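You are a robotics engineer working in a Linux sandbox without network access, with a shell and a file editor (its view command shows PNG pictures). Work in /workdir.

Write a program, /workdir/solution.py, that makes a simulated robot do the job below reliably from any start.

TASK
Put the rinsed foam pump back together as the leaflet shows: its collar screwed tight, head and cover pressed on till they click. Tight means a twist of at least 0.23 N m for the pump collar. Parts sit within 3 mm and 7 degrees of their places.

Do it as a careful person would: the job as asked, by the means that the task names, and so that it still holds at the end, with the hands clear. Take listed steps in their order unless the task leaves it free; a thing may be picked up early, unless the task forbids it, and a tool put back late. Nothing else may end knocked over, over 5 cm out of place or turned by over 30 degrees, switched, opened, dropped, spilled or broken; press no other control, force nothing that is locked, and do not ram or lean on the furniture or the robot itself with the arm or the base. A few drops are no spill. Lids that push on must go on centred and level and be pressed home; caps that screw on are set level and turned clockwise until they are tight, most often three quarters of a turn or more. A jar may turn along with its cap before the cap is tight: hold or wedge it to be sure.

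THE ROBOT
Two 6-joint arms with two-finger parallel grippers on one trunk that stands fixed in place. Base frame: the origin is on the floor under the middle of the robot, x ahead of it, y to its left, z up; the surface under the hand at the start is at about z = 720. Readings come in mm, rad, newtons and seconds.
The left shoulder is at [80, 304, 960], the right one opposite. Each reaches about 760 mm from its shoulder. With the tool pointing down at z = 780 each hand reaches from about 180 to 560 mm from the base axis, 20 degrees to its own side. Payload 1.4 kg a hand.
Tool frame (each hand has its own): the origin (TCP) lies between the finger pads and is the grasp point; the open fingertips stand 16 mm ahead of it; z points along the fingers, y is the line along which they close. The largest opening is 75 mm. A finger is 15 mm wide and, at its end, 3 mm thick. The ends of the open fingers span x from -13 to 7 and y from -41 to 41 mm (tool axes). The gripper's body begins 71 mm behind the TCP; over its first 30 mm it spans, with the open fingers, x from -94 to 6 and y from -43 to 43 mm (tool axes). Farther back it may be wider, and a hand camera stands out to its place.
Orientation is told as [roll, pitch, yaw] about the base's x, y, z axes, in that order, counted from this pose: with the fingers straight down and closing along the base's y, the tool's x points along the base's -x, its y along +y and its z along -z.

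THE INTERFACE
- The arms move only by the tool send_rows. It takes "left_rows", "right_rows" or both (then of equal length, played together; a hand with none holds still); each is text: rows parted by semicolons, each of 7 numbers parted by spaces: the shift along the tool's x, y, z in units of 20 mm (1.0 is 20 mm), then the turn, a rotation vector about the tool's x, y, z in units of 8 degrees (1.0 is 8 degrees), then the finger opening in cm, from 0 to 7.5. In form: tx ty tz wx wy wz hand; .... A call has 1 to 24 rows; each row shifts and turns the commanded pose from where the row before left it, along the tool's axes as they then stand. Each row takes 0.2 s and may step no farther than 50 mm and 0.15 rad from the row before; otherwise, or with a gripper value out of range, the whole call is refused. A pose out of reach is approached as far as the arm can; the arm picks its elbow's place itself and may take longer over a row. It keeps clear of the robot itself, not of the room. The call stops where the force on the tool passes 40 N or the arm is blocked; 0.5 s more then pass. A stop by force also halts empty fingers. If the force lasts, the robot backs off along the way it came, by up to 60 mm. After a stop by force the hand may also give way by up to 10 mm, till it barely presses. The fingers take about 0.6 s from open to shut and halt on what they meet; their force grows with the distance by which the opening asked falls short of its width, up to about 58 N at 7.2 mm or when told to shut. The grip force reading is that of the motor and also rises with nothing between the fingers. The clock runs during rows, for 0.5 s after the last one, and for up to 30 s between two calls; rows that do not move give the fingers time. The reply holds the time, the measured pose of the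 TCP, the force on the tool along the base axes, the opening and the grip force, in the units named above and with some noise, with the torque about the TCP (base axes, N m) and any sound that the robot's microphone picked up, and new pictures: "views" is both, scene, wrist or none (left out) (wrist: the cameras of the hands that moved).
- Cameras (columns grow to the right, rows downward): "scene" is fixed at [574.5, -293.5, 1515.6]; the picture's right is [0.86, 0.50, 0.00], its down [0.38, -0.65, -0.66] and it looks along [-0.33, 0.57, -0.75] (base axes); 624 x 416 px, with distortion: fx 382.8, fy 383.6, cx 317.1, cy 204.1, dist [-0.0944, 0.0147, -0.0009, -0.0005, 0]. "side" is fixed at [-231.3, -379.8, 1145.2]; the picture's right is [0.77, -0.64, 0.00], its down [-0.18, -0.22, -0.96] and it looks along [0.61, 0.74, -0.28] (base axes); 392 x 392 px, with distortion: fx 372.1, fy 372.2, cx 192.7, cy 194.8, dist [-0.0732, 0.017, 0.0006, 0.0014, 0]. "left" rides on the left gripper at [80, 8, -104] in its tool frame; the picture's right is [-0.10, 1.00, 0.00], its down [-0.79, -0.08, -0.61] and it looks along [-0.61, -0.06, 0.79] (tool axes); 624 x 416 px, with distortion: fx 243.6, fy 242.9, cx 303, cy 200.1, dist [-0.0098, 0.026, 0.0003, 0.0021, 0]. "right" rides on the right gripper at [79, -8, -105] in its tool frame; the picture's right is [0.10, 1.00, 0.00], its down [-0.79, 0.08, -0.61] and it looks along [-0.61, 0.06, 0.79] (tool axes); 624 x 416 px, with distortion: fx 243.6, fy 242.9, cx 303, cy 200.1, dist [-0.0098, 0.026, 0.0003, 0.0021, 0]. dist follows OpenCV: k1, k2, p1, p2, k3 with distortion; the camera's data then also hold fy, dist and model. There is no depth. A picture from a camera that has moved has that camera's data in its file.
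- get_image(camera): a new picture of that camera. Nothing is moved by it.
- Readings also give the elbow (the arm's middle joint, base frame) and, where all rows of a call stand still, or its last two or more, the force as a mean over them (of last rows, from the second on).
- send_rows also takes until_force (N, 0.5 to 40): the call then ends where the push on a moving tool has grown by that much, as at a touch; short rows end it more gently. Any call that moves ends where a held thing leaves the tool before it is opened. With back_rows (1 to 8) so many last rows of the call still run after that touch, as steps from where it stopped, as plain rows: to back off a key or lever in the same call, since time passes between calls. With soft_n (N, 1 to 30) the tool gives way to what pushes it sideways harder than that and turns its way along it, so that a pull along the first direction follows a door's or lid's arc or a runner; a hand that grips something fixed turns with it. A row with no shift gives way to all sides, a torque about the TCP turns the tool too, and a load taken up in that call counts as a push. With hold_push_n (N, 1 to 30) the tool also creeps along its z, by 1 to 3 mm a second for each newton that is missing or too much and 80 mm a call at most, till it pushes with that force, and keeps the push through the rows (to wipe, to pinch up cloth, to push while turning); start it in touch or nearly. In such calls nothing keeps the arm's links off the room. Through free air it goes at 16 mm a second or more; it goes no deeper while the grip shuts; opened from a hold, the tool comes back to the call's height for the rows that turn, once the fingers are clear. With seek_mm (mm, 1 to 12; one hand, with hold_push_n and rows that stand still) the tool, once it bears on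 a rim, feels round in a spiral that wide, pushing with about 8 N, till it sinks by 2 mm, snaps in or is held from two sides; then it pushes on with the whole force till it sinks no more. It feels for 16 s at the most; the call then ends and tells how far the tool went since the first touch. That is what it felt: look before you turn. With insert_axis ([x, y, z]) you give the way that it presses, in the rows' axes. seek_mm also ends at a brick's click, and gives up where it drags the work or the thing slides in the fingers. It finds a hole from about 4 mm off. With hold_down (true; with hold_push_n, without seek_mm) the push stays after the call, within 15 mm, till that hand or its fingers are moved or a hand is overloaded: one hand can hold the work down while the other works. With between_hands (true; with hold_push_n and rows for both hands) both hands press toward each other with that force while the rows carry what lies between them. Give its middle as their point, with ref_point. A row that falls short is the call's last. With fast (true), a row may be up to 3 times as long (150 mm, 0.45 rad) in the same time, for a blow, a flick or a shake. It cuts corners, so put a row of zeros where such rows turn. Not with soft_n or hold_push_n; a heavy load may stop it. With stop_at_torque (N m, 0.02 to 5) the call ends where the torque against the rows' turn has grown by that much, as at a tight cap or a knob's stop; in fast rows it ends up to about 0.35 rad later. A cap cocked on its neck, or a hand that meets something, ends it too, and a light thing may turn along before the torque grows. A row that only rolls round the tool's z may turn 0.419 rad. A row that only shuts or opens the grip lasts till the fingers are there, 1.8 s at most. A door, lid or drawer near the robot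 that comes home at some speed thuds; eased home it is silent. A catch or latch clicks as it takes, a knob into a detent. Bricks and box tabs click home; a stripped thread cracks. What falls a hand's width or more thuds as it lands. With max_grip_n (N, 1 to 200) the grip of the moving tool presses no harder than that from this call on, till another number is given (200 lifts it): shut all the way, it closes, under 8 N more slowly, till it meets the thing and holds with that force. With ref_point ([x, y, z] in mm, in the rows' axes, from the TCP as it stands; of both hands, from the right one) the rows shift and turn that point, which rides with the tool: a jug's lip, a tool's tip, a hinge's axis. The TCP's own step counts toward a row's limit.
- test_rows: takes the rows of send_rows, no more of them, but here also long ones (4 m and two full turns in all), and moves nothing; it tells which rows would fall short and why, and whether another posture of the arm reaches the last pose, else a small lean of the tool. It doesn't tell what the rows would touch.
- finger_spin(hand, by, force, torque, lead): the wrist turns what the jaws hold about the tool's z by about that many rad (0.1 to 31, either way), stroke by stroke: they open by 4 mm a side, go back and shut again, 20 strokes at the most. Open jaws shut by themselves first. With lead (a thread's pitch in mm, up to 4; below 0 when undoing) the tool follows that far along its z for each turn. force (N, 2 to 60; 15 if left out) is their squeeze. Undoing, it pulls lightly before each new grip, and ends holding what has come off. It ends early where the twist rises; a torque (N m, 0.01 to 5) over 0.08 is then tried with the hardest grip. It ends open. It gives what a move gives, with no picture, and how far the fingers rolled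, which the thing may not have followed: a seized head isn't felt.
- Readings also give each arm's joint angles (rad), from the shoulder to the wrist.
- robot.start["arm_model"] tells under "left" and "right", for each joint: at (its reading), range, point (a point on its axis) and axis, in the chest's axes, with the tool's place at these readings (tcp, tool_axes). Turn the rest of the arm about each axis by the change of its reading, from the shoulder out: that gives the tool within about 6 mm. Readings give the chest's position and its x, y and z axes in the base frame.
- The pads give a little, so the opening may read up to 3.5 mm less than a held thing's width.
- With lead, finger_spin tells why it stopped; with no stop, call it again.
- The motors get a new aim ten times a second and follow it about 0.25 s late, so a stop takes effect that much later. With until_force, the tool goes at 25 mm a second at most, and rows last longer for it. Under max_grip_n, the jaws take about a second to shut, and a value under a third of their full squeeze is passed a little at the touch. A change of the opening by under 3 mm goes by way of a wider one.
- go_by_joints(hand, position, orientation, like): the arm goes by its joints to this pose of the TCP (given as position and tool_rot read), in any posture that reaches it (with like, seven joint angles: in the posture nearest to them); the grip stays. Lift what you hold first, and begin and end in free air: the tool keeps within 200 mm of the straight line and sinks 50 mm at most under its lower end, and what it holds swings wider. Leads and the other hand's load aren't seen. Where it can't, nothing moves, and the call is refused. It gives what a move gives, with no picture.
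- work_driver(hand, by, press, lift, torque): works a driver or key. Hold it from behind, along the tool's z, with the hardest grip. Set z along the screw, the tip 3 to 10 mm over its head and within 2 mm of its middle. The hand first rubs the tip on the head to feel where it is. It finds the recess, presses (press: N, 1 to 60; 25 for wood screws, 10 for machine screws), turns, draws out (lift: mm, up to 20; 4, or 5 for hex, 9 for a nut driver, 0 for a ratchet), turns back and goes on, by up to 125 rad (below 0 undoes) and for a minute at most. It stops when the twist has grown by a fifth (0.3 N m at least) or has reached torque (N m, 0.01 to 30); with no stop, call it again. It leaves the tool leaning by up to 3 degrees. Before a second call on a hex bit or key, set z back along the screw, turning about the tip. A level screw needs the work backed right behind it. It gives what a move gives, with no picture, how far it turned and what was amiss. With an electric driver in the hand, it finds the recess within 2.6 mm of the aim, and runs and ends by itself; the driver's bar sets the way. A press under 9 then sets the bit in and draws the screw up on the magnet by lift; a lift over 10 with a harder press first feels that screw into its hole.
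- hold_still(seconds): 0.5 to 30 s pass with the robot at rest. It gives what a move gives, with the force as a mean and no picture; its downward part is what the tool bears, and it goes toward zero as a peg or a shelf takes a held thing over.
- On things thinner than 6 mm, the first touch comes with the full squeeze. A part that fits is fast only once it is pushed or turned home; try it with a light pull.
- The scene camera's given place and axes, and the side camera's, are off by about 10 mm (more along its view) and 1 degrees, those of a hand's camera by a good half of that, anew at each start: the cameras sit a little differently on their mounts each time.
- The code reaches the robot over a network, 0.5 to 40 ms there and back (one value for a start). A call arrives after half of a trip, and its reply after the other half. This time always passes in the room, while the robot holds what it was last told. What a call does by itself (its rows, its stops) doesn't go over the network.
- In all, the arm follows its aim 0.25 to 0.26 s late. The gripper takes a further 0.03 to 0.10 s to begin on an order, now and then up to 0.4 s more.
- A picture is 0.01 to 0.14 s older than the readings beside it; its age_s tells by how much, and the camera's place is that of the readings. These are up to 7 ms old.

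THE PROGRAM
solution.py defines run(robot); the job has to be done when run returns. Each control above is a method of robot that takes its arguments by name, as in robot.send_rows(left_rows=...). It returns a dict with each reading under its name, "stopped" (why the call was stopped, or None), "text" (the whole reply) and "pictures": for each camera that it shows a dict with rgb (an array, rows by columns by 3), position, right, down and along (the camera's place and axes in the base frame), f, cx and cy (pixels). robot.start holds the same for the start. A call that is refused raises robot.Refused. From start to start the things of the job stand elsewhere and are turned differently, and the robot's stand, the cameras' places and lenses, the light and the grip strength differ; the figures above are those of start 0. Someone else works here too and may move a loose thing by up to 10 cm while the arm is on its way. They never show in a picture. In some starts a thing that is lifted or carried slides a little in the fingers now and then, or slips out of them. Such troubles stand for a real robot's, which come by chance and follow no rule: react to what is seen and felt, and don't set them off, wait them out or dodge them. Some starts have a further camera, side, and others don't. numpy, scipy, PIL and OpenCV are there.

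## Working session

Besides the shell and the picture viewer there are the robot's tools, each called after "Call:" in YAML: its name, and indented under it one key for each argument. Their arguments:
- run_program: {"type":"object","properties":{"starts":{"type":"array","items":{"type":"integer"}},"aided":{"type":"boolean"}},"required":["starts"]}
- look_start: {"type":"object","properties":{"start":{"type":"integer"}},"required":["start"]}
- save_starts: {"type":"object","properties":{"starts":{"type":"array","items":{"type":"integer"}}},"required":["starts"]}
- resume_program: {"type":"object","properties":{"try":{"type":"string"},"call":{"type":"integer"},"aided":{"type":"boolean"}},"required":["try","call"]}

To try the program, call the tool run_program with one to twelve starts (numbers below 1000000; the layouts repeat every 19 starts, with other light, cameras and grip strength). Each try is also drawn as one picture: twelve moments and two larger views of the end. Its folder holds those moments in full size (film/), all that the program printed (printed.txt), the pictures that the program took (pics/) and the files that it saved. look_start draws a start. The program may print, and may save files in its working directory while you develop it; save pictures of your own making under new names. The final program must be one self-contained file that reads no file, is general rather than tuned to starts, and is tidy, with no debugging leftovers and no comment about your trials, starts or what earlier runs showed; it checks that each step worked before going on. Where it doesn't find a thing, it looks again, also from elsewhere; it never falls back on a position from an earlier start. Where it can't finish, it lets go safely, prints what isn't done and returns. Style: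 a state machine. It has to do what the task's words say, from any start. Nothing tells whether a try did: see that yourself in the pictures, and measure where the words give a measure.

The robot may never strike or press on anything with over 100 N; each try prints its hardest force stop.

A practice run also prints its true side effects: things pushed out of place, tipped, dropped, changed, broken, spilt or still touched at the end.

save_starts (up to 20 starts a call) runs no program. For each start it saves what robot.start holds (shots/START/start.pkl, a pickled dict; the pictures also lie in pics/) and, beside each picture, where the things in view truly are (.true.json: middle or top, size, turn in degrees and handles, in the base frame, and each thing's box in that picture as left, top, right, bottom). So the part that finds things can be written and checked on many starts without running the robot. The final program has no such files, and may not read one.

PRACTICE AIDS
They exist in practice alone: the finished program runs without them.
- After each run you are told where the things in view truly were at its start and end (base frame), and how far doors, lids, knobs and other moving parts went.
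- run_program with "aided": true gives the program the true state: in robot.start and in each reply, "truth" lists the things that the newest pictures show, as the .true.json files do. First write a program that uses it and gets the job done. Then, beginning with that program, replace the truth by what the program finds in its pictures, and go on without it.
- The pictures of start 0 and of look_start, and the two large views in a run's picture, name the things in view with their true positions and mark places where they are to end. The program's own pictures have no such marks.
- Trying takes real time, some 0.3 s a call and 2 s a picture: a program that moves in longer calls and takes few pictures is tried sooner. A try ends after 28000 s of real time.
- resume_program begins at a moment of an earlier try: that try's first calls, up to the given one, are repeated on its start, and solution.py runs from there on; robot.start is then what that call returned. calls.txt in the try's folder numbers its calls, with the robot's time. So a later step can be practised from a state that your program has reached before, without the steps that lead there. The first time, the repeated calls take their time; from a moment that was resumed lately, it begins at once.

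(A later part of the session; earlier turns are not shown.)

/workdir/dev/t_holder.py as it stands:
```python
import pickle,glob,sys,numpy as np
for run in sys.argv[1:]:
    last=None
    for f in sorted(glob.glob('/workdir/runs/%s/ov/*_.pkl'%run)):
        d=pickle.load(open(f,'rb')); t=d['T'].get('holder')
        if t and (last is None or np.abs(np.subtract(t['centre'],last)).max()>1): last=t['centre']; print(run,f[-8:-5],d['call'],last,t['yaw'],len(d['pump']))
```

Call:
run_program:
  starts: [74,76,77,78,41,39,45]
  aided: true

```text
start 74: the program ran to its end; ended at 837 s after 495 calls; force stops 0; side effects: none; picture: runs/046_start74/film.png
truly, at the start (base frame, mm): pump bottle middle [296.0, 210.0, 779.0], turned 71.0 degrees; pump barrel middle [406.0, 444.0, 732.0], turned -48.0 degrees; pump spring middle [228.0, 423.0, 738.0], turned -150.0 degrees; valve pin middle [332.0, 310.0, 748.0], turned -87.0 degrees; pump piston middle [479.0, -18.0, 743.0], turned 152.0 degrees; foam mesh middle [448.0, 440.0, 730.0], turned 50.0 degrees; pump collar middle [383.0, 180.0, 735.0], turned 96.0 degrees; pump head middle [496.0, 212.0, 734.0], turned -9.0 degrees; pump cover middle [344.0, 58.0, 747.0], turned -173.0 degrees; parts holder middle [377.0, 313.0, 762.0], turned -87.0 degrees; filter housing middle [305.0, -145.0, 785.0], turned -90.0 degrees; filter housing middle [393.0, -145.0, 785.0], turned -90.0 degrees; filter housing middle [481.0, -145.0, 785.0], turned -90.0 degrees; drip grid middle [227.0, -200.0, 733.0], turned -90.0 degrees; sediment cartridge middle [305.0, -240.0, 777.0], turned -90.0 degrees; carbon cartridge middle [393.0, -240.0, 777.0], turned -90.0 degrees
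truly, at the end (base frame, mm): pump bottle middle [340.0, 180.0, 779.0], turned 3.0 degrees; pump barrel middle [340.0, 181.0, 789.0], turned -82.0 degrees; pump spring middle [340.0, 181.0, 800.0], turned -168.0 degrees; pump piston middle [340.0, 181.0, 844.0], turned 66.0 degrees; foam mesh middle [339.0, 181.0, 868.0], turned 8.0 degrees; pump collar middle [340.0, 180.0, 841.0], turned 143.0 degrees; pump head middle [342.0, 179.0, 872.0], turned 51.0 degrees; pump cover middle [340.0, 180.0, 867.0], turned 146.0 degrees; sediment cartridge middle [305.0, -240.0, 777.0], turned -90.0 degrees; seal ring middle [245.0, -352.0, 734.0], turned -90.0 degrees; carbon cartridge middle [393.0, -240.0, 777.0], turned -90.0 degrees; filter housing middle [305.0, -145.0, 785.0], turned -90.0 degrees; parts holder middle [376.0, 313.0, 762.0], turned -87.0 degrees; seal ring middle [245.0, -440.0, 734.0], turned -90.0 degrees; seal rest middle [245.0, -440.0, 726.0], turned -90.0 degrees; drip grid middle [227.0, -200.0, 733.0], turned -90.0 degrees
The pump is assembled.
END calls 495 pics 98 real 1722 cpu 121 setbacks 0 MB 350

start 76: the program ran to its end; ended at 987 s after 628 calls; force stops 0; side effects: none; picture: runs/046_start76/film.png
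truly, at the start (base frame, mm): pump bottle middle [304.0, 473.0, 779.0], turned -115.0 degrees; pump barrel middle [323.0, 160.0, 732.0], turned 41.0 degrees; pump spring middle [424.0, 113.0, 738.0], turned -70.0 degrees; valve pin middle [326.0, 352.0, 748.0], turned -91.0 degrees; pump piston middle [365.0, 242.0, 743.0], turned 177.0 degrees; foam mesh middle [466.0, 169.0, 730.0], turned 177.0 degrees; pump collar middle [322.0, -2.0, 735.0], turned 162.0 degrees; pump head middle [410.0, 204.0, 734.0], turned 0.0 degrees; pump cover middle [468.0, -52.0, 747.0], turned 143.0 degrees; filter housing middle [305.0, -145.0, 785.0], turned -90.0 degrees; filter housing middle [393.0, -145.0, 785.0], turned -90.0 degrees; parts holder middle [371.0, 351.0, 762.0], turned -91.0 degrees; filter housing middle [481.0, -145.0, 785.0], turned -90.0 degrees; sediment cartridge middle [305.0, -240.0, 777.0], turned -90.0 degrees; drip grid middle [227.0, -200.0, 733.0], turned -90.0 degrees; carbon cartridge middle [393.0, -240.0, 777.0], turned -90.0 degrees
truly, at the end (base frame, mm): pump bottle middle [290.0, 160.0, 779.0], turned 164.0 degrees; pump barrel middle [290.0, 160.0, 789.0], turned 115.0 degrees; pump piston middle [290.0, 160.0, 844.0], turned 26.0 degrees; pump collar middle [290.0, 160.0, 841.0], turned -65.0 degrees; pump head middle [290.0, 157.0, 872.0], turned 1.0 degrees; pump cover middle [290.0, 160.0, 867.0], turned -136.0 degrees; sediment cartridge middle [305.0, -240.0, 777.0], turned -90.0 degrees; carbon cartridge middle [393.0, -240.0, 777.0], turned -90.0 degrees; seal ring middle [245.0, -352.0, 734.0], turned -90.0 degrees; filter housing middle [305.0, -145.0, 785.0], turned -90.0 degrees; filter housing middle [393.0, -145.0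, 785.0], turned -90.0 degrees; parts holder middle [371.0, 351.0, 762.0], turned -90.0 degrees; drip grid middle [227.0, -200.0, 733.0], turned -90.0 degrees; seal ring middle [245.0, -440.0, 734.0], turned -90.0 degrees; seal rest middle [245.0, -440.0, 726.0], turned -90.0 degrees; ceramic cartridge middle [481.0, -240.0, 777.0], turned -90.0 degrees
setback: the piston is not seated
setback: the collar is not where it was
setback: left the fingers (forced)
The pump is assembled.
END calls 628 pics 120 real 1925 cpu 152 setbacks 4 MB 347

start 77: the program ran to its end; ended at 1627 s after 842 calls; force stops 0; side effects: pump head on the floor; picture: runs/046_start77/film.png
truly, at the start (base frame, mm): pump bottle middle [359.0, 243.0, 779.0], turned 179.0 degrees; pump barrel middle [485.0, 110.0, 732.0], turned 159.0 degrees; pump spring middle [446.0, 186.0, 738.0], turned 9.0 degrees; valve pin middle [269.0, 320.0, 748.0], turned -90.0 degrees; pump piston middle [222.0, 76.0, 743.0], turned 68.0 degrees; foam mesh middle [460.0, 220.0, 730.0], turned 6.0 degrees; pump collar middle [343.0, 1.0, 735.0], turned -54.0 degrees; pump head middle [243.0, 224.0, 734.0], turned -130.0 degrees; pump cover middle [385.0, 134.0, 747.0], turned 10.0 degrees; parts holder middle [314.0, 320.0, 762.0], turned -90.0 degrees; filter housing middle [305.0, -145.0, 785.0], turned -90.0 degrees; filter housing middle [393.0, -145.0, 785.0], turned -90.0 degrees; sediment cartridge middle [305.0, -240.0, 777.0], turned -90.0 degrees; filter housing middle [481.0, -145.0, 785.0], turned -90.0 degrees; drip grid middle [227.0, -200.0, 733.0], turned -90.0 degrees; carbon cartridge middle [393.0, -240.0, 777.0], turned -90.0 degrees
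truly, at the end (base frame, mm): pump bottle middle [266.0, 110.0, 779.0], turned 76.0 degrees; pump barrel middle [265.0, 110.0, 789.0], turned 8.0 degrees; pump spring middle [264.0, 110.0, 800.0], turned -96.0 degrees; valve pin middle [264.0, 110.0, 815.0], turned 55.0 degrees; pump piston middle [265.0, 110.0, 844.0], turned -15.0 degrees; foam mesh middle [265.0, 109.0, 868.0], turned -72.0 degrees; pump collar middle [266.0, 110.0, 841.0], turned -151.0 degrees; pump head middle [-325.0, 391.0, 14.0], turned -172.0 degrees; pump cover middle [385.0, 134.0, 747.0], turned 10.0 degrees; sediment cartridge middle [305.0, -240.0, 777.0], turned -90.0 degrees; parts holder middle [306.0, 277.0, 762.0], turned -28.0 degrees; seal ring middle [245.0, -352.0, 734.0], turned -90.0 degrees; carbon cartridge middle [393.0, -240.0, 777.0], turned -90.0 degrees; filter housing middle [305.0, -145.0, 785.0], turned -90.0 degrees; seal ring middle [245.0, -440.0, 734.0], turned -90.0 degrees; drip grid middle [227.0, -200.0, 733.0], turned -90.0 degrees
setback: the head is not where it was
setback: the head is nowhere to be seen
setback: the head is not on the pump
Not done: the head is not fitted; the cover is not fitted
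END calls 842 pics 170 real 2626 cpu 320 setbacks 20 MB 393

start 78: the program ran to its end; ended at 990 s after 564 calls; force stops 0; side effects: none; picture: runs/046_start78/film.png
truly, at the start (base frame, mm): pump bottle middle [386.0, 217.0, 779.0], turned 45.0 degrees; pump barrel middle [270.0, 161.0, 732.0], turned 179.0 degrees; pump spring middle [469.0, 184.0, 738.0], turned 3.0 degrees; valve pin middle [350.0, 364.0, 748.0], turned -80.0 degrees; pump piston middle [472.0, 104.0, 743.0], turned 70.0 degrees; foam mesh middle [485.0, 232.0, 730.0], turned -112.0 degrees; pump collar middle [388.0, 67.0, 735.0], turned 160.0 degrees; pump head middle [334.0, -25.0, 734.0], turned -24.0 degrees; pump cover middle [260.0, 59.0, 747.0], turned 68.0 degrees; filter housing middle [305.0, -145.0, 785.0], turned -90.0 degrees; filter housing middle [393.0, -145.0, 785.0], turned -90.0 degrees; parts holder middle [394.0, 372.0, 762.0], turned -80.0 degrees; sediment cartridge middle [305.0, -240.0, 777.0], turned -90.0 degrees; filter housing middle [481.0, -145.0, 785.0], turned -90.0 degrees; drip grid middle [227.0, -200.0, 733.0], turned -90.0 degrees; carbon cartridge middle [393.0, -240.0, 777.0], turned -90.0 degrees
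truly, at the end (base frame, mm): pump bottle middle [352.0, 163.0, 779.0], turned 106.0 degrees; pump barrel middle [352.0, 163.0, 789.0], turned 61.0 degrees; pump spring middle [353.0, 162.0, 800.0], turned 114.0 degrees; valve pin middle [354.0, 162.0, 815.0], turned -44.0 degrees; pump piston middle [353.0, 162.0, 844.0], turned 18.0 degrees; foam mesh middle [353.0, 163.0, 868.0], turned -47.0 degrees; pump collar middle [352.0, 163.0, 841.0], turned -26.0 degrees; pump head middle [351.0, 161.0, 872.0], turned -51.0 degrees; pump cover middle [352.0, 163.0, 867.0], turned 157.0 degrees; sediment cartridge middle [305.0, -240.0, 777.0], turned -90.0 degrees; seal ring middle [245.0, -352.0, 734.0], turned -90.0 degrees; carbon cartridge middle [393.0, -240.0, 777.0], turned -90.0 degrees; filter housing middle [305.0, -145.0, 785.0], turned -90.0 degrees; seal ring middle [245.0, -440.0, 734.0], turned -90.0 degrees; drip grid middle [227.0, -200.0, 733.0], turned -90.0 degrees; seal rest middle [245.0, -440.0, 726.0], turned -90.0 degrees
setback: left the fingers (forced)
setback: the collar is not seated
setback: left the fingers (forced)
The pump is assembled.
END calls 564 pics 116 real 1919 cpu 144 setbacks 5 MB 350

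start 41: the program ran to its end; ended at 1864 s after 745 calls; force stops 0; side effects: none; picture: runs/046_start41/film.png
truly, at the start (base frame, mm): pump bottle middle [427.0, 452.0, 779.0], turned -139.0 degrees; pump barrel middle [541.0, 239.0, 732.0], turned -7.0 degrees; pump spring middle [343.0, 97.0, 738.0], turned 104.0 degrees; valve pin middle [311.0, 307.0, 748.0], turned -87.0 degrees; pump piston middle [517.0, 68.0, 743.0], turned -177.0 degrees; foam mesh middle [450.0, 241.0, 730.0], turned 119.0 degrees; pump collar middle [435.0, 172.0, 735.0], turned 77.0 degrees; pump head middle [438.0, 9.0, 734.0], turned 53.0 degrees; pump cover middle [328.0, 214.0, 747.0], turned -112.0 degrees; sediment cartridge middle [355.0, -240.0, 777.0], turned -90.0 degrees; seal ring middle [295.0, -352.0, 734.0], turned -90.0 degrees; seal ring middle [295.0, -440.0, 734.0], turned -90.0 degrees; carbon cartridge middle [443.0, -240.0, 777.0], turned -90.0 degrees; parts holder middle [356.0, 310.0, 762.0], turned -87.0 degrees; seal rest middle [295.0, -440.0, 726.0], turned -90.0 degrees; filter housing middle [355.0, -145.0, 785.0], turned -90.0 degrees
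truly, at the end (base frame, mm): pump bottle middle [329.0, 97.0, 779.0], turned 173.0 degrees; pump barrel middle [329.0, 97.0, 789.0], turned -82.0 degrees; pump piston middle [329.0, 96.0, 844.0], turned 59.0 degrees; foam mesh middle [480.0, 364.0, 730.0], turned 26.0 degrees; pump collar middle [329.0, 97.0, 841.0], turned -158.0 degrees; pump head middle [438.0, 9.0, 734.0], turned 53.0 degrees; pump cover middle [328.0, 214.0, 747.0], turned -112.0 degrees; sediment cartridge middle [355.0, -240.0, 777.0], turned -90.0 degrees; seal ring middle [295.0, -352.0, 734.0], turned -90.0 degrees; parts holder middle [356.0, 310.0, 762.0], turned -87.0 degrees; filter housing middle [355.0, -145.0, 785.0], turned -90.0 degrees; seal ring middle [295.0, -440.0, 734.0], turned -90.0 degrees; drip grid middle [277.0, -200.0, 733.0], turned -90.0 degrees; carbon cartridge middle [443.0, -240.0, 777.0], turned -90.0 degrees; seal rest middle [295.0, -440.0, 726.0], turned -90.0 degrees; filter housing middle [443.0, -145.0, 785.0], turned -90.0 degrees
setback: the mesh cannot be gripped where it seems to be
setback: the mesh cannot be gripped where it seems to be
setback: the mesh cannot be gripped where it seems to be
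Not done: the mesh is not fitted; the head is not fitted; the cover is not fitted
END calls 745 pics 173 real 3458 cpu 1036 setbacks 20 MB 343

start 39: the program ran to its end; ended at 915 s after 527 calls; force stops 0; side effects: none; picture: runs/046_start39/film.png
truly, at the start (base frame, mm): pump bottle middle [359.0, 243.0, 779.0], turned 179.0 degrees; pump barrel middle [485.0, 110.0, 732.0], turned 159.0 degrees; pump spring middle [446.0, 186.0, 738.0], turned 9.0 degrees; valve pin middle [269.0, 320.0, 748.0], turned -90.0 degrees; pump piston middle [222.0, 76.0, 743.0], turned 68.0 degrees; foam mesh middle [460.0, 220.0, 730.0], turned 6.0 degrees; pump collar middle [343.0, 1.0, 735.0], turned -54.0 degrees; pump head middle [243.0, 224.0, 734.0], turned -130.0 degrees; pump cover middle [385.0, 134.0, 747.0], turned 10.0 degrees; filter housing middle [305.0, -145.0, 785.0], turned -90.0 degrees; parts holder middle [314.0, 320.0, 762.0], turned -90.0 degrees; filter housing middle [393.0, -145.0, 785.0], turned -90.0 degrees; sediment cartridge middle [305.0, -240.0, 777.0], turned -90.0 degrees; filter housing middle [481.0, -145.0, 785.0], turned -90.0 degrees; drip grid middle [227.0, -200.0, 733.0], turned -90.0 degrees; carbon cartridge middle [393.0, -240.0, 777.0], turned -90.0 degrees
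truly, at the end (base frame, mm): pump bottle middle [263.0, 112.0, 779.0], turned 85.0 degrees; pump barrel middle [263.0, 111.0, 789.0], turned 87.0 degrees; pump spring middle [263.0, 111.0, 800.0], turned -144.0 degrees; pump piston middle [263.0, 111.0, 844.0], turned -37.0 degrees; pump collar middle [263.0, 112.0, 841.0], turned 23.0 degrees; pump head middle [261.0, 109.0, 872.0], turned -50.0 degrees; pump cover middle [263.0, 112.0, 867.0], turned -66.0 degrees; sediment cartridge middle [305.0, -240.0, 777.0], turned -90.0 degrees; parts holder middle [314.0, 321.0, 762.0], turned -90.0 degrees; seal ring middle [245.0, -352.0, 734.0], turned -90.0 degrees; carbon cartridge middle [393.0, -240.0, 777.0], turned -90.0 degrees; filter housing middle [305.0, -145.0, 785.0], turned -90.0 degrees; seal ring middle [245.0, -440.0, 734.0], turned -90.0 degrees; drip grid middle [227.0, -200.0, 733.0], turned -90.0 degrees; seal rest middle [245.0, -440.0, 726.0], turned -90.0 degrees; filter housing middle [393.0, -145.0, 785.0], turned -90.0 degrees
setback: the bottle is not where it was
setback: the head's nozzle would be between the fingers
setback: the cover is not where it was
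The pump is assembled.
END calls 527 pics 104 real 1763 cpu 134 setbacks 3 MB 349

start 45: the program ran to its end; ended at 1519 s after 672 calls; force stops 0; side effects: none; picture: runs/046_start45/film.png
truly, at the start (base frame, mm): pump bottle middle [261.0, 114.0, 779.0], turned 0.0 degrees; pump barrel middle [366.0, 183.0, 732.0], turned 179.0 degrees; pump spring middle [265.0, 47.0, 738.0], turned -64.0 degrees; valve pin middle [264.0, 313.0, 748.0], turned -79.0 degrees; pump piston middle [412.0, 162.0, 743.0], turned -105.0 degrees; foam mesh middle [240.0, 458.0, 730.0], turned -4.0 degrees; pump collar middle [452.0, 25.0, 735.0], turned -40.0 degrees; pump head middle [430.0, 227.0, 734.0], turned -24.0 degrees; pump cover middle [244.0, 210.0, 747.0], turned -108.0 degrees; filter housing middle [305.0, -145.0, 785.0], turned -90.0 degrees; parts holder middle [308.0, 321.0, 762.0], turned -79.0 degrees; filter housing middle [393.0, -145.0, 785.0], turned -90.0 degrees; sediment cartridge middle [305.0, -240.0, 777.0], turned -90.0 degrees; filter housing middle [481.0, -145.0, 785.0], turned -90.0 degrees; drip grid middle [227.0, -200.0, 733.0], turned -90.0 degrees; carbon cartridge middle [393.0, -240.0, 777.0], turned -90.0 degrees
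truly, at the end (base frame, mm): pump bottle middle [348.0, 126.0, 779.0], turned 179.0 degrees; pump barrel middle [348.0, 125.0, 789.0], turned -160.0 degrees; pump spring middle [348.0, 124.0, 800.0], turned 172.0 degrees; pump piston middle [348.0, 125.0, 845.0], turned 62.0 degrees; foam mesh middle [240.0, 458.0, 730.0], turned -4.0 degrees; pump collar middle [348.0, 126.0, 841.0], turned -123.0 degrees; pump head middle [430.0, 227.0, 734.0], turned -24.0 degrees; pump cover middle [244.0, 210.0, 747.0], turned -108.0 degrees; sediment cartridge middle [305.0, -240.0, 777.0], turned -90.0 degrees; parts holder middle [308.0, 321.0, 762.0], turned -79.0 degrees; seal ring middle [245.0, -352.0, 734.0], turned -90.0 degrees; carbon cartridge middle [393.0, -240.0, 777.0], turned -90.0 degrees; filter housing middle [305.0, -145.0, 785.0], turned -90.0 degrees; seal ring middle [245.0, -440.0, 734.0], turned -90.0 degrees; drip grid middle [227.0, -200.0, 733.0], turned -90.0 degrees; filter housing middle [393.0, -145.0, 785.0], turned -90.0 degrees
setback: the bottle is nowhere to be seen
setback: the bottle is nowhere to be seen
setback: the bottle is nowhere to be seen
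Not done: the bottle is not fitted; the barrel is not fitted; the spring is not fitted; th
END calls 672 pics 153 real 2540 cpu 387 setbacks 21 MB 409
```

```bash
cd /workdir; awk '/SHIFT|DROPPED/{f=1} f' runs/046_start45/log.txt | cut -c1-200 | head -50
```

```text
DROPPED pump row 14 of 24 at [274. 171. 924.] gap 0.2
setback: the collar left the fingers
RECOVER mesh call328 real1124 sim571
FIND_PUMP mesh call328 real1124 sim571
  034 hunt bottle at [290. 160.] [312.8  94.5 743.5] s0.57 tilt91 T[-11.2  -4.5  -4.5] 90 T [324.  99. 748.]
  036 study(2) [317.5  89.5 748.8] s0.59 tilt90 T[-6.5 -9.5  0.8] 90
  038 study(2) [319.   89.1 746.2] s0.61 tilt90 T[-5.  -9.9 -1.8] 90
FETCH bottle call345 real1182 sim612
  grip l pinch75 play22 aside0 skew0.0 lean1.20 m1.2 goal [350. 120. 779.] [0. 0. 1.]
  039_pick_bottle l d[ 4.5 -1.6  7.2] s0.81 tilt89 T[ -0.5 -11.6   5.4] 90
  040_pick_bottle l d[1.1 1.2 0.5] s0.77 tilt89 T[  0.6 -10.3   5.9] 90
  gap 56.9 58.0
   [357] stopped in row 7 (left hand): the held thing left the tool; the commanded pose is now the measured one
setback: the bottle left the fingers
RECOVER bottle call357 real1233 sim633
  041 hunt bottle at [330.  80.] [345.6 106.  749.2] s0.53 tilt90 T[ -7.4 -10.    1.2] 90 T [353. 116. 748.]
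  043 study(2) [348.2 107.4 748.8] s0.62 tilt90 T[-4.8 -8.6  0.8] 90
  045 study(2) [348.5 105.4 745.7] s0.61 tilt90 T[ -4.5 -10.6  -2.3] 90
FETCH bottle call372 real1293 sim666
  grip l pinch75 play22 aside0 skew0.0 lean1.20 m1.1 goal [350. 120. 779.] [0. 0. 1.]
  046_pick_bottle l d[ 4.6 -1.2  7.8] s0.79 tilt89 T[  0.1 -11.9   5.5] 90
  047_pick_bottle l d[ 1.2  1.2 -0. ] s0.77 tilt89 T[  1.3 -10.6   5.5] 90
  gap 56.7 58.0
PUT_DOWN bottle call384 real1333 sim685
    steer 1.8/9.7/0 3.9/9.2/3
  048_seen_bottle l d[-5.  -0.4 -1.8] s0.21 tilt0 T[-3.  -6.4 -1.8] 0
setback: the bottle did not stay as it was put
RECOVER bottle call394 real1420 sim700
  049 hunt bottle at [350. 120.] None T [348. 126. 779.]
  050 hunt bottle at [370. 200.] [342.  117.8 779. ] s0.47 tilt0 T[-6.  -8.2 -0. ] 0 T [348. 126. 779.]
  052 study(2) None
  053 hunt bottle at [430. 200.] [343.7 117.3 779. ] s0.54 tilt180 T[-4.3 -8.7 -0. ] 0 T [348. 126. 779.]
  055 study(2) None
  056 hunt bottle at [410.   0.] None T [348. 126. 779.]
  057 hunt bottle at [430. 240.] None T [348. 126. 779.]
  058 hunt bottle at [190. 120.] [242.8 295.1 749.1] s0.56 tilt90 T[-105.2  169.1  -29.9] 0 T [348. 126. 779.]
  060 study(2) None
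  061 hunt bottle at [190.  80.] [271.7 226.1 750.1] s0.49 tilt90 T[-76.3 100.1 -28.9] 0 T [348. 126. 779.]
  063 study(2) None
  064 hunt bottle at [510. 180.] None T [348. 126. 779.]
  065 hunt bottle at [190.  40.] None T [348. 126. 779.]
  066 hunt bottle at [450.   0.] None T [348. 126. 779.]
  067 hunt bottle at [570. 420.] None T [348. 126. 779.]
  068 hunt bottle at [210. 480.] None T [348. 126. 779.]
  069 hunt bottle at [ 570. -100.] None T [348. 126. 779.]
  align 1.52 [ 0.7 -2.  -1.7]
  070 hunt bottle at [370. 320.] None T [348. 126. 779.]
  071 hunt bottle at [170. -80.] None T [348. 126. 779.]
  072 hunt bottle at [410. 520.] None T [348. 126. 779.]
setback: the bottle is nowhere to be seen
```

```bash
cd /workdir; awk '/DROPPED/{f=1} f' runs/046_start41/log.txt | cut -c1-200 | head -24; echo; awk '/LET FALL askew-head/{f=1} f' runs/046_start77/log.txt | cut -c1-200 | head -60
```

```text
DROPPED mesh row 12 of 16 at [521. 304. 968.] gap 0.5
setback: the mesh left the fingers
RECOVER mesh call396 real1414 sim688
  042 hunt mesh at [530. 300.] None T [482. 363. 730.]
  align 1.39 [-3.4  0.9  3.4]
  043 hunt mesh at [470. 300.] None T [482. 363. 730.]
  044 hunt mesh at [470. 360.] [480.2 369.3 729.9] s0.66 tilt0 T[-1.8  6.3 -0.1] 180 T [482. 363. 730.]
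  046 study(2) [479.1 361.5 728.7] s0.68 tilt180 T[-2.9 -1.5 -1.3] 180
  048 study(2) [479.5 361.4 728.5] s0.68 tilt180 T[-2.5 -1.6 -1.5] 180
FETCH mesh call420 real1485 sim738
setback: the mesh cannot be gripped where it seems to be
RECOVER mesh call420 real1532 sim738
  049 hunt mesh at [470. 360.] [478.3 362.4 729.9] s0.70 tilt180 T[-3.7 -0.6 -0.1] 180 T [482. 363. 730.]
  051 study(2) [479.  361.  728.4] s0.68 tilt180 T[-3.  -2.  -1.6] 180
  053 study(2) [479.3 361.1 728.4] s0.67 tilt180 T[-2.7 -1.9 -1.6] 180
FETCH mesh call437 real1601 sim798
setback: the mesh cannot be gripped where it seems to be
RECOVER mesh call437 real1653 sim798
  054 hunt mesh at [470. 360.] [477.7 362.2 729.9] s0.69 tilt180 T[-4.3 -0.8 -0.1] 180 T [482. 363. 730.]
  056 study(2) [479.2 361.2 728.2] s0.68 tilt180 T[-2.8 -1.8 -1.8] 180
  058 study(2) [479.4 361.3 728.3] s0.68 tilt180 T[-2.6 -1.7 -1.7] 180
FETCH mesh call454 real1717 sim858
setback: the mesh cannot be gripped where it seems to be
RECOVER mesh call454 real1757 sim858
```

```bash
cd /workdir; awk '/FETCH head/{f=1} f' runs/046_start77/log.txt | cut -c1-200 | head -50; cd dev; python3 t_holder.py 046_start77 | tail -5
```

```text
FETCH head call757 real2242 sim1349
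  grip l pinch23 play22 aside0 skew0.0 lean0.30 m1.5 
  109_pick_head l d[-12.   14.1  -0.7] s0.18 tilt0 T[ 548.9 -151.7  720.5] 180
setback: the head is not where it was
RECOVER head call763 real2262 sim1365
  110 hunt head at [230. 220.] None T [-325.  391.   14.]
  111 hunt head at [230. 180.] None T [-325.  391.   14.]
  112 hunt head at [190. 320.] None T [-325.  391.   14.]
  113 hunt head at [210. 260.] None T [-325.  391.   14.]
  114 hunt head at [230.  80.] None T [-325.  391.   14.]
  align 0.31 [14.2 14.2 11.3]
  115 hunt head at [370. 320.] None T [-325.  391.   14.]
  116 hunt head at [270.  80.] None T [-325.  391.   14.]
  align 0.77 [ 13.9  10.8 -11.1]
  117 hunt head at [410. 340.] None T [-325.  391.   14.]
  118 hunt head at [510. -40.] None T [-325.  391.   14.]
  119 hunt head at [590. 480.] None T [-325.  391.   14.]
  120 hunt head at [190. 460.] None T [-325.  391.   14.]
  121 hunt head at [190. -80.] None T [-325.  391.   14.]
  122 hunt head at [510.  20.] None T [-325.  391.   14.]
  123 hunt head at [250. 340.] None T [-325.  391.   14.]
  124 hunt head at [270.  80.] None T [-325.  391.   14.]
  125 hunt head at [370. 180.] None T [-325.  391.   14.]
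setback: the head is nowhere to be seen
RECOVER head call831 real2583 sim1590
CHECK head call833 real2593 sim1600
  127_cmp_head m0.8/0.1/1.3/0.3 CHECK -1.1 tilt0.9 bot0.93 pis0.00 col0.74 mes0.80 hea0.21 T -857.7 tilt180
setback: the head is not on the pump
GIVE_UP head call838 real2614 sim1613
Not done: the head is not fitted; the cover is not fitted
END calls 842 pics 170 real 2626 cpu 320 setbacks 20 MB 393
046_start77 058 379 [302.0, 349.0, 762.0] -78.0 3
046_start77 060 395 [294.0, 344.0, 762.0] -82.0 3
046_start77 065 421 [310.0, 278.0, 762.0] -26.0 3
046_start77 066 425 [308.0, 277.0, 762.0] -26.0 3
046_start77 072 461 [305.0, 278.0, 762.0] -27.0 3
```

```bash
cd /workdir; awk '/LET FALL/{f=1} f' runs/046_start77/log.txt | cut -c1-220 | head -120; cd dev; python3 t_holder.py 046_start77
```

```text
LET FALL askew-collar
setback: left the fingers (forced)
RECOVER collar call568 real1596 sim1033
CHECK collar call570 real1599 sim1036
  090_cmp_collar m1.4/0.8/1.1/0.8 CHECK 21.3 tilt15.9 bot0.81 bar0.42 pis0.58 col0.89 T 20.0 tilt16
setback: the collar is not seated
RECOVER collar call572 real1615 sim1042
FETCH collar call572 real1615 sim1042
  grip l pinch9 play22 aside0 skew0.0 lean0.00 m1.5 
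  091_pick_collar l d[ 0.9  1.  -3.8] s0.64 tilt15 T[-7.9  5.4 -3.1] 16
  092_pick_collar l d[-0.2 -0.6 -0.1] s0.62 tilt14 T[-8.1  4.8 -3.2] 16
  gap 49.5 50.8
INSERT collar call589 real1647 sim1068
  093_cmp_collar m1.7/0.7/1.7/0.7 foot178.0 d[1.5 0.7] tilt1.0 lift2.9 bot0.86 bar0.91 pis0.68 col0.88 T foot179 d[2. 1.] tilt2
  094_cmp_collar m1.4/0.7/1.5/0.7 foot149.9 d[ 0.4 -0.3] tilt0.3 lift2.6 bot0.85 bar0.66 pis0.86 col0.92 T foot152 d[ 1. -1.] tilt1
    steer 0.2/4.6/-0 0.7/3.2/0 0.6/2.0/0 0.1/1.5/0 0.3/0.6/-0 0.6/-1.6/2 3.1/10.4/2 6.0/10.3/4
  caught
  095_cmp_collar m1.4/0.7/1.6/0.7 foot151.5 d[-0.1 -0.2] tilt0.3 lift2.2 bot0.89 bar0.65 pis0.88 col0.90 T foot153 d[ 0. -1.] tilt1
    steer 1.2/5.3/-0 0.4/4.6/1 1.1/3.6/-0 0.3/2.3/0 0.8/0.8/1 0.1/0.3/2 0.5/-1.8/0 0.5/7.8/0 0.0/3.9/-0 0.0/1.1/-0 0.0/-1.8/-2
CHECK collar call627 real1742 sim1114
  096_cmp_collar m1.6/0.8/0.9/0.7 CHECK 4.5 tilt0.3 bot0.83 bar0.00 pis0.85 col0.89 T 6.0 tilt0
SCREW mesh call628 real1746 sim1115
  097_seen_collar l d[2.7 1.7 0.1] s2.42 tilt0 T[-5.1  5.1  0.2] 0
  gap 49.4 50.8
  spun [ -2.2  -4.5 123. ] [-2.5  0.1  8.6] 0.06
  spun [ -1.1  -3.5 122.2] [ 2.2 -3.7 10.1] 0.14
  spun [ -2.1   0.8 121.6] [-0.8 -3.3 11.8] 0.05
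  spun [  4.8   6.9 121.7] [-0.9 -1.5 10. ] 0.05
  098_seen_collar l d[ 1.2 -0.6 -0.3] s2.33 tilt0 T[-6.1  4.3  1.8] 0
  gap 49.3 50.8
  spun [ -1.4  -0.8 122.1] [-2.9 -0.5  7.6] 0.08
  spun [ -0.4  -2.4 120.6] [-3.3 -0.9  7.3] 0.05
  spun [ -0.6   0.6 120.3] [-0.6 -1.5 11.4] 0.03
  spun [  5.8   4.8 120.2] [-3.5 -1.3 11.7] 0.09
  099_seen_collar l d[ 1.2 -0.6 -0.3] s2.17 tilt0 T[-6.1  3.5  4.8] 0
  gap 49.7 50.8
  spun [ -2.7  -1.5 121.7] [-0.6 -0.3  8.4] 0.03
  spun [ -0.8   0.1 121. ] [ 0.8 -0.8 10.3] 0.14
CHECK_COLLAR mesh call672 real1928 sim1207
  100_cmp_collar m1.7/0.7/0.7/0.7 CHECK -2.7 tilt0.5 bot0.89 pis0.81 col0.94 T 0.0 tilt0
LIFT_PUMP mesh call677 real1939 sim1215
  101_seen_collar l d[1.4 0.2 0.1] s2.50 tilt0 T[-8.   4.7  0. ] 0
  gap 49.8 50.8
HOLD_BOTTLE mesh call688 real1988 sim1244
  102_hold_bottle r d[-0.7 -1.   2.6] s0.54 tilt1 T[-7.  4.  3.] 1
  gap 57.4 58.0
TIGHTEN mesh call695 real2034 sim1258
    steer 0.09(0.14,-0.13,102)
    steer 0.25(0.32,-0.27,101)
    steer 0.26(0.36,-0.26,100)
    steer 0.25(0.34,-0.25,99)
    steer 0.34(0.43,-0.35,97)
    steer 0.43(0.56,-0.40,96)
    steer 0.50(0.60,-0.51,95)
FREE_BOTTLE mesh call703 real2057 sim1264
SET_ASIDE mesh call708 real2093 sim1276
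PUT_DOWN mesh call708 real2094 sim1276
    steer 0.0/7.8/1 0.0/4.9/0 0.0/1.9/2 2.6/1.8/4
CHECK_COLLAR mesh call718 real2132 sim1289
  103_cmp_collar m1.7/0.8/0.9/0.8 CHECK -1.8 tilt0.6 bot0.79 pis0.88 col0.93 T 0.0 tilt0
FETCH mesh call721 real2145 sim1295
  grip l pinch18 play22 aside0 skew0.0 lean0.00 m2.0 
  104_pick_mesh l d[-0.9  0.6 -0.5] s0.76 tilt0 T[-9.5  4.4 -0.5] 0
  105_pick_mesh l d[-0.2  0.4 -0. ] s0.75 tilt0 T[-9.6  4.8 -0.5] 0
  gap 11.2 12.0
INSERT mesh call734 real2172 sim1317
  106_cmp_mesh m2.1/0.3/1.9/0.3 foot167.4 d[-1.9  0.4] tilt1.1 lift0.2 bot0.62 pis0.88 col0.97 mes0.70 T foot166 d[-1.  2.] tilt1
  107_cmp_mesh m2.0/0.4/1.8/0.4 foot153.0 d[-0.7  0.9] tilt0.2 lift-0.6 bot0.62 pis0.82 col0.96 mes0.63 T foot151 d[-1.  1.] tilt2
    steer 1.2/5.3/1 0.9/2.7/1 0.7/0.8/0 0.1/0.6/0 0.9/-0.0/1 0.2/-1.7/1 0.1/3.5/-0 1.2/1.9/1 3.5/1.5/4 6.1/1.4/4
CHECK mesh call756 real2237 sim1348
  108_cmp_mesh m1.6/0.6/1.7/0.7 CHECK 0.5 tilt0.1 bot0.63 pis0.64 col0.96 mes0.72 T 0.0 tilt1
FETCH head call757 real2242 sim1349
  grip l pinch23 play22 aside0 skew0.0 lean0.30 m1.5 
  109_pick_head l d[-12.   14.1  -0.7] s0.18 tilt0 T[ 548.9 -151.7  720.5] 180
setback: the head is not where it was
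RECOVER head call763 real2262 sim1365
  110 hunt head at [230. 220.] None T [-325.  391.   14.]
  111 hunt head at [230. 180.] None T [-325.  391.   14.]
  112 hunt head at [190. 320.] None T [-325.  391.   14.]
  113 hunt head at [210. 260.] None T [-325.  391.   14.]
  114 hunt head at [230.  80.] None T [-325.  391.   14.]
  align 0.31 [14.2 14.2 11.3]
  115 hunt head at [370. 320.] None T [-325.  391.   14.]
  116 hunt head at [270.  80.] None T [-325.  391.   14.]
  align 0.77 [ 13.9  10.8 -11.1]
  117 hunt head at [410. 340.] None T [-325.  391.   14.]
  118 hunt head at [510. -40.] None T [-325.  391.   14.]
  119 hunt head at [590. 480.] None T [-325.  391.   14.]
  120 hunt head at [190. 460.] None T [-325.  391.   14.]
  121 hunt head at [190. -80.] None T [-325.  391.   14.]
  122 hunt head at [510.  20.] None T [-325.  391.   14.]
  123 hunt head at [250. 340.] None T [-325.  391.   14.]
  124 hunt head at [270.  80.] None T [-325.  391.   14.]
  125 hunt head at [370. 180.] None T [-325.  391.   14.]
setback: the head is nowhere to be seen
RECOVER head call831 real2583 sim1590
CHECK head call833 real2593 sim1600
  127_cmp_head m0.8/0.1/1.3/0.3 CHECK -1.1 tilt0.9 bot0.93 pis0.00 col0.74 mes0.80 hea0.21 T -857.7 tilt180
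setback: the head is not on the pump
GIVE_UP head call838 real2614 sim1613
Not done: the head is not fitted; the cover is not fitted
END calls 842 pics 170 real 2626 cpu 320 setbacks 20 MB 393
046_start77 001 40 [314.0, 320.0, 762.0] -90.0 1
046_start77 035 256 [319.0, 335.0, 762.0] -91.0 3
046_start77 040 285 [309.0, 352.0, 762.0] -88.0 3
046_start77 045 315 [301.0, 357.0, 762.0] -85.0 3
046_start77 050 343 [290.0, 367.0, 762.0] -80.0 3
046_start77 055 368 [300.0, 365.0, 762.0] -72.0 3
046_start77 057 375 [304.0, 355.0, 762.0] -77.0 3
046_start77 058 379 [302.0, 349.0, 762.0] -78.0 3
046_start77 060 395 [294.0, 344.0, 762.0] -82.0 3
046_start77 065 421 [310.0, 278.0, 762.0] -26.0 3
046_start77 066 425 [308.0, 277.0, 762.0] -26.0 3
046_start77 072 461 [305.0, 278.0, 762.0] -27.0 3
```

```bash
cd /workdir; awk '/LET FALL/{exit} /FETCH spring/{f=1} f' runs/046_start77/log.txt | cut -c1-200 | head -150
```

```text
FETCH spring call194 real609 sim357
  grip l pinch32 play22 aside0 skew0.0 lean0.00 m2.0 
  028_pick_spring l d[1.3 1.7 0.6] s0.75 tilt0 T[-7.   4.4  0.6] 0
  029_pick_spring l d[-0.5  0.3 -0.6] s0.75 tilt0 T[-7.5  4.7  0. ] 0
  gap 9.0 10.0
INSERT spring call207 real645 sim385
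  030_cmp_spring m1.8/0.6/1.5/0.8 foot146.1 d[ 0.5 -4.4] tilt1.5 lift-4.2 bot0.79 bar0.90 spr0.54 T foot147 d[ 0. -5.] tilt1
  031_cmp_spring m1.7/0.7/1.4/0.7 foot131.6 d[ 0.2 -2.1] tilt0.9 lift-4.1 bot0.81 bar0.85 spr0.61 T foot132 d[-1. -3.] tilt1
    steer 2.3/5.6/1 0.9/4.7/-0 0.6/3.0/1 0.6/2.0/0 1.3/-0.5/-0 0.4/-1.9/-0 0.4/1.7/0 0.5/0.9/1 0.4/0.4/-0
CHECK spring call229 real699 sim416
  032_seen_barrel l d[-0.  1.  0.] s1.78 tilt0 T[-8.8  5.   0. ] 0
  bore 64.25 447.25
  032_peer_spring PEER [ 0.5 -0.3  0. ] T[-9.8  6.   0. ] 0
FETCH pin call235 real715 sim428
  grip l pinch42 play22 aside0 skew0.0 lean0.00 m2.0 
  033_pick_pin l d[ 1.9 -0.2  0. ] s0.76 tilt0 T[-8.3  4.8  0. ] 0
  034_pick_pin l d[ 0.  -1.1 -0.2] s0.59 tilt0 T[-8.3  3.8 -0.2] 0
  gap 5.5 5.2
INSERT pin call250 real743 sim449
   [251] stopped in row 1 (left hand): the held thing left the tool; the commanded pose is now the measured one
setback: the pin left the fingers
RECOVER pin call251 real750 sim452
  035 hunt pin at [250. 320.] [269.6 339.1 748.1] s0.71 tilt0 T[-8.4  4.1  0.1] 1 T [278. 335. 748.]
  037 study(2) [269.1 339.9 747.4] s0.84 tilt0 T[-8.9  4.9 -0.6] 1
FETCH pin call263 real776 sim473
  grip l pinch42 play22 aside0 skew0.0 lean0.00 m2.0 
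  038_pick_pin l d[0.5 0.8 0. ] s0.76 tilt0 T[-8.5  5.7 -0.6] 1
  039_pick_pin l d[-0.   0.2  0.3] s0.59 tilt0 T[-8.5  6.  -0.3] 1
  gap 5.6 5.2
INSERT pin call279 real811 sim501
   [280] stopped in row 1 (left hand): the held thing left the tool; the commanded pose is now the measured one
setback: the pin left the fingers
RECOVER pin call280 real817 sim504
  040 hunt pin at [270. 340.] [258.7 351.8 748. ] s0.71 tilt0 T[-8.3  1.8 -0. ] 0 T [267. 350. 748.]
  042 study(2) [258.5 355.3 747.5] s0.82 tilt0 T[-8.5  5.3 -0.5] 0
FETCH pin call293 real850 sim528
  grip l pinch42 play22 aside0 skew0.0 lean0.00 m2.0 
  043_pick_pin l d[ 0.5  1.  -0.3] s0.76 tilt0 T[-8.   6.3 -0.9] 0
  044_pick_pin l d[-0.1  0.1  0.4] s0.59 tilt0 T[-8.1  6.4 -0.4] 0
  gap 5.5 5.2
INSERT pin call309 real880 sim555
   [310] stopped in row 1 (left hand): the held thing left the tool; the commanded pose is now the measured one
setback: the pin left the fingers
RECOVER pin call310 real887 sim558
  045 hunt pin at [250. 360.] [251.4 357.4 748. ] s0.75 tilt0 T[-8.6  4.4 -1. ] 0 T [260. 353. 749.]
  047 study(2) [250.2 356.4 747.4] s0.74 tilt0 T[-9.8  3.4 -1.6] 0
FETCH pin call322 real911 sim577
  grip l pinch42 play22 aside0 skew0.0 lean0.00 m2.0 
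  048_pick_pin l d[0.1 0.1 0.3] s0.76 tilt0 T[-8.6  5.5 -1.2] 0
  049_pick_pin l d[ 0.1  0.2 -0. ] s0.59 tilt0 T[-8.5  5.7 -1.2] 0
  gap 5.3 5.2
INSERT pin call337 real942 sim602
   [338] stopped in row 3 (left hand): the held thing left the tool; the commanded pose is now the measured one
setback: the pin left the fingers
RECOVER pin call338 real950 sim606
  050 hunt pin at [250. 360.] [240.6 363.8 748. ] s0.76 tilt0 T[-8.4  4.8 -1. ] 1 T [249. 359. 749.]
  052 study(2) [240.3 365.1 747.8] s0.81 tilt0 T[-8.7  6.1 -1.2] 1
FETCH pin call351 real979 sim627
  grip l pinch42 play22 aside0 skew0.0 lean0.00 m2.0 
  053_pick_pin l d[-0.  -0.4 -0. ] s0.76 tilt0 T[-8.7  5.7 -1.2] 1
  054_pick_pin l d[0.3 0.4 0.1] s0.60 tilt0 T[-8.4  6.1 -1.1] 1
  gap 5.3 5.2
INSERT pin call362 real1006 sim650
   [363] stopped in row 5 (left hand): the held thing left the tool; the commanded pose is now the measured one
setback: the pin left the fingers
RECOVER pin call363 real1015 sim654
  055 hunt pin at [270. 360.] [251.1 356.  748. ] s0.76 tilt0 T[-8.9  4.  -1. ] 1 T [260. 352. 749.]
  057 study(2) [252.8 355.  748.4] s0.74 tilt0 T[-11.2  10.   -0.6] 0
FETCH pin call375 real1046 sim674
  grip l pinch42 play22 aside0 skew0.0 lean0.00 m2.0 
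  058_pick_pin l d[  0.1 -10.   -0.6] s0.76 tilt0 T[-8.   6.  -1.1] 0
  059_pick_pin l d[ 0.  -1.   0.4] s0.60 tilt0 T[-8.   5.1 -0.7] 0
  gap 5.5 5.2
   [390] stopped in row 7 (left hand): the held thing left the tool; the commanded pose is now the measured one
setback: the pin left the fingers
RECOVER pin call390 real1084 sim701
  060 hunt pin at [250. 340.] [245.5 343.2 748. ] s0.75 tilt0 T[-8.5  5.2 -2. ] 1 T [254. 338. 750.]
  062 study(2) [243.8 342.3 747.5] s0.75 tilt0 T[-10.2   4.3  -2.5] 1
FETCH pin call403 real1112 sim722
  grip l pinch42 play22 aside0 skew0.0 lean0.00 m2.0 
  063_pick_pin l d[1.8 1.  0.1] s0.76 tilt0 T[-8.5  5.3 -2.4] 1
  064_pick_pin l d[-0.1  0.5 -0. ] s0.61 tilt0 T[-8.6  5.8 -2.4] 1
  gap 5.6 5.2
INSERT pin call417 real1143 sim748
   [418] stopped in row 10 (left hand): the held thing left the tool; the commanded pose is now the measured one
setback: the pin left the fingers
RECOVER pin call418 real1156 sim753
   [419] heard: thud
  065 hunt pin at [310. 300.] None T [288. 238. 748.]
  align 0.21 [ 6.7  6.2 13.6]
  066 hunt pin at [370. 320.] None T [286. 237. 748.]
  align 0.4 [13.3  5.3  8.3]
  067 hunt pin at [410. 300.] [277.4 246.6 748. ] s0.57 tilt0 T[-8.6  9.6 -0. ] 10 T [286. 237. 748.]
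  069 study(2) [277.6 243.8 747.4] s0.57 tilt0 T[-8.4  6.8 -0.6] 10
FETCH pin call440 real1232 sim801
  grip l pinch42 play22 aside0 skew0.0 lean0.00 m1.9 
  070_pick_pin l d[-0.8 -2.3  0.1] s0.62 tilt0 T[-9.2  4.5 -0.4] 10
  071_pick_pin l d[-0.1 -0.1 -0.2] s0.36 tilt0 T[-9.3  4.3 -0.7] 10
  gap 4.9 5.2
INSERT pin call456 real1269 sim834
  072_cmp_pin m1.8/0.7/1.5/0.6 foot149.8 d[ 2.6 -5.6] tilt1.4 lift-0.7 bot0.85 bar0.90 pin0.93 T foot150 d[ 3. -6.] tilt1
  073_cmp_pin m1.8/0.7/1.4/0.8 foot131.7 d[-0.5  0.2] tilt0.8 lift-0.6 bot0.90 bar0.93 pin0.96 T foot132 d[0. 0.] tilt0
    steer 1.0/5.0/1 0.4/3.9/1 0.5/1.7/2 0.6/-0.8/0 0.4/3.4/1 0.2/1.6/-1
CHECK pin call475 real1322 sim867
  074_seen_barrel l d[1. 1. 0.] s1.77 tilt0 T[-8.3  4.7  0. ] 0
  bore 68.0 447.25
  074_peer_pin PEER [ 0.  -1.6  0. ] T[-8.3  5.7  0. ] 0
FETCH piston call479 real1332 sim876
  grip l pinch38 play22 aside0 skew0.0 lean0.45 m1.3 
  075_pick_piston l d[1.9 0.5 0.3] s0.75 tilt0 T[-6.6  2.   0.9] 0
  076_pick_piston l d[-0.  -0.1  0.4] s0.74 tilt0 T[-6.6  1.9  1.3] 0
  gap 11.9 12.4
INSERT piston call495 real1362 sim901
  077_cmp_piston m1.5/0.8/1.4/0.8 foot148.1 d[-1.9  2.1] tilt2.8 lift-0.8 bot0.81 bar0.93 pis0.91 T foot148 d[-3.  3.] tilt2
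  078_cmp_piston m1.6/0.8/1.4/0.8 foot132.3 d[ 0.4 -1.4] tilt0.6 lift-0.8 bot0.76 bar0.89 pis0.87 T foot131 d[ 0. -1.] tilt1
    steer 1.2/6.3/0 0.4/5.1/1 0.7/3.1/0 0.6/2.0/1 0.8/0.1/1 0.6/-1.0/1 0.0/12.2/-2 1.1/8.4/-1 0.9/5.5/1 1.4/3.3/-1 1.1/0.3/1 3.0/0.3/2 4.6/-0.1/4 6.2/-0.1/3
CHECK piston call521 real1442 sim938
  080_cmp_piston m1.7/0.4/1.4/0.7 CHECK -0.7 tilt1.3 bot0.76 bar0.96 pis0.74 T -0.1 tilt0
FETCH collar call523 real1454 sim943
  grip l pinch9 play22 aside0 skew0.0 lean0.00 m2.0 
  081_pick_collar l d[ 0.9 -0.8  0. ] s-0.04 tilt0 T[ 29.2 -38.    0.2] 0
setback: the collar is not where it was
RECOVER collar call529 real1475 sim960
  082 hunt collar at [330.   0.] [297.3  40.8 734.4] s0.71 tilt0 T[-9.7  0.8 -0.6] 0 T [307.  40. 735.]
  084 study(2) [299.5  41.5 733.5] s0.73 tilt0 T[-7.5  1.5 -1.5] 0
FETCH collar call542 real1512 sim982
  grip l pinch9 play22 aside0 skew0.0 lean0.00 m2.0 
  085_pick_collar l d[-0.2  0.6 -0.7] s0.66 tilt0 T[-7.7  2.1 -2.1] 0
  086_pick_collar l d[-0.5  0.1 -0.3] s0.62 tilt0 T[-8.2  2.2 -2.5] 0
  gap 49.2 50.8
INSERT collar call554 real1537 sim1003
  087_cmp_collar m1.7/0.8/2.0/0.7 foot171.0 d[-0.5  0.2] tilt4.0 lift3.8 bot0.81 bar0.91 pis0.61 col0.86 T foot171 d[0. 0.] tilt4
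  088_cmp_collar m1.1/0.7/1.9/0.8 foot150.6 d[ 0.5 -0.9] tilt0.3 lift3.7 bot0.83 bar0.72 pis0.87 col0.91 T foot151 d[ 1. -1.] tilt0
```

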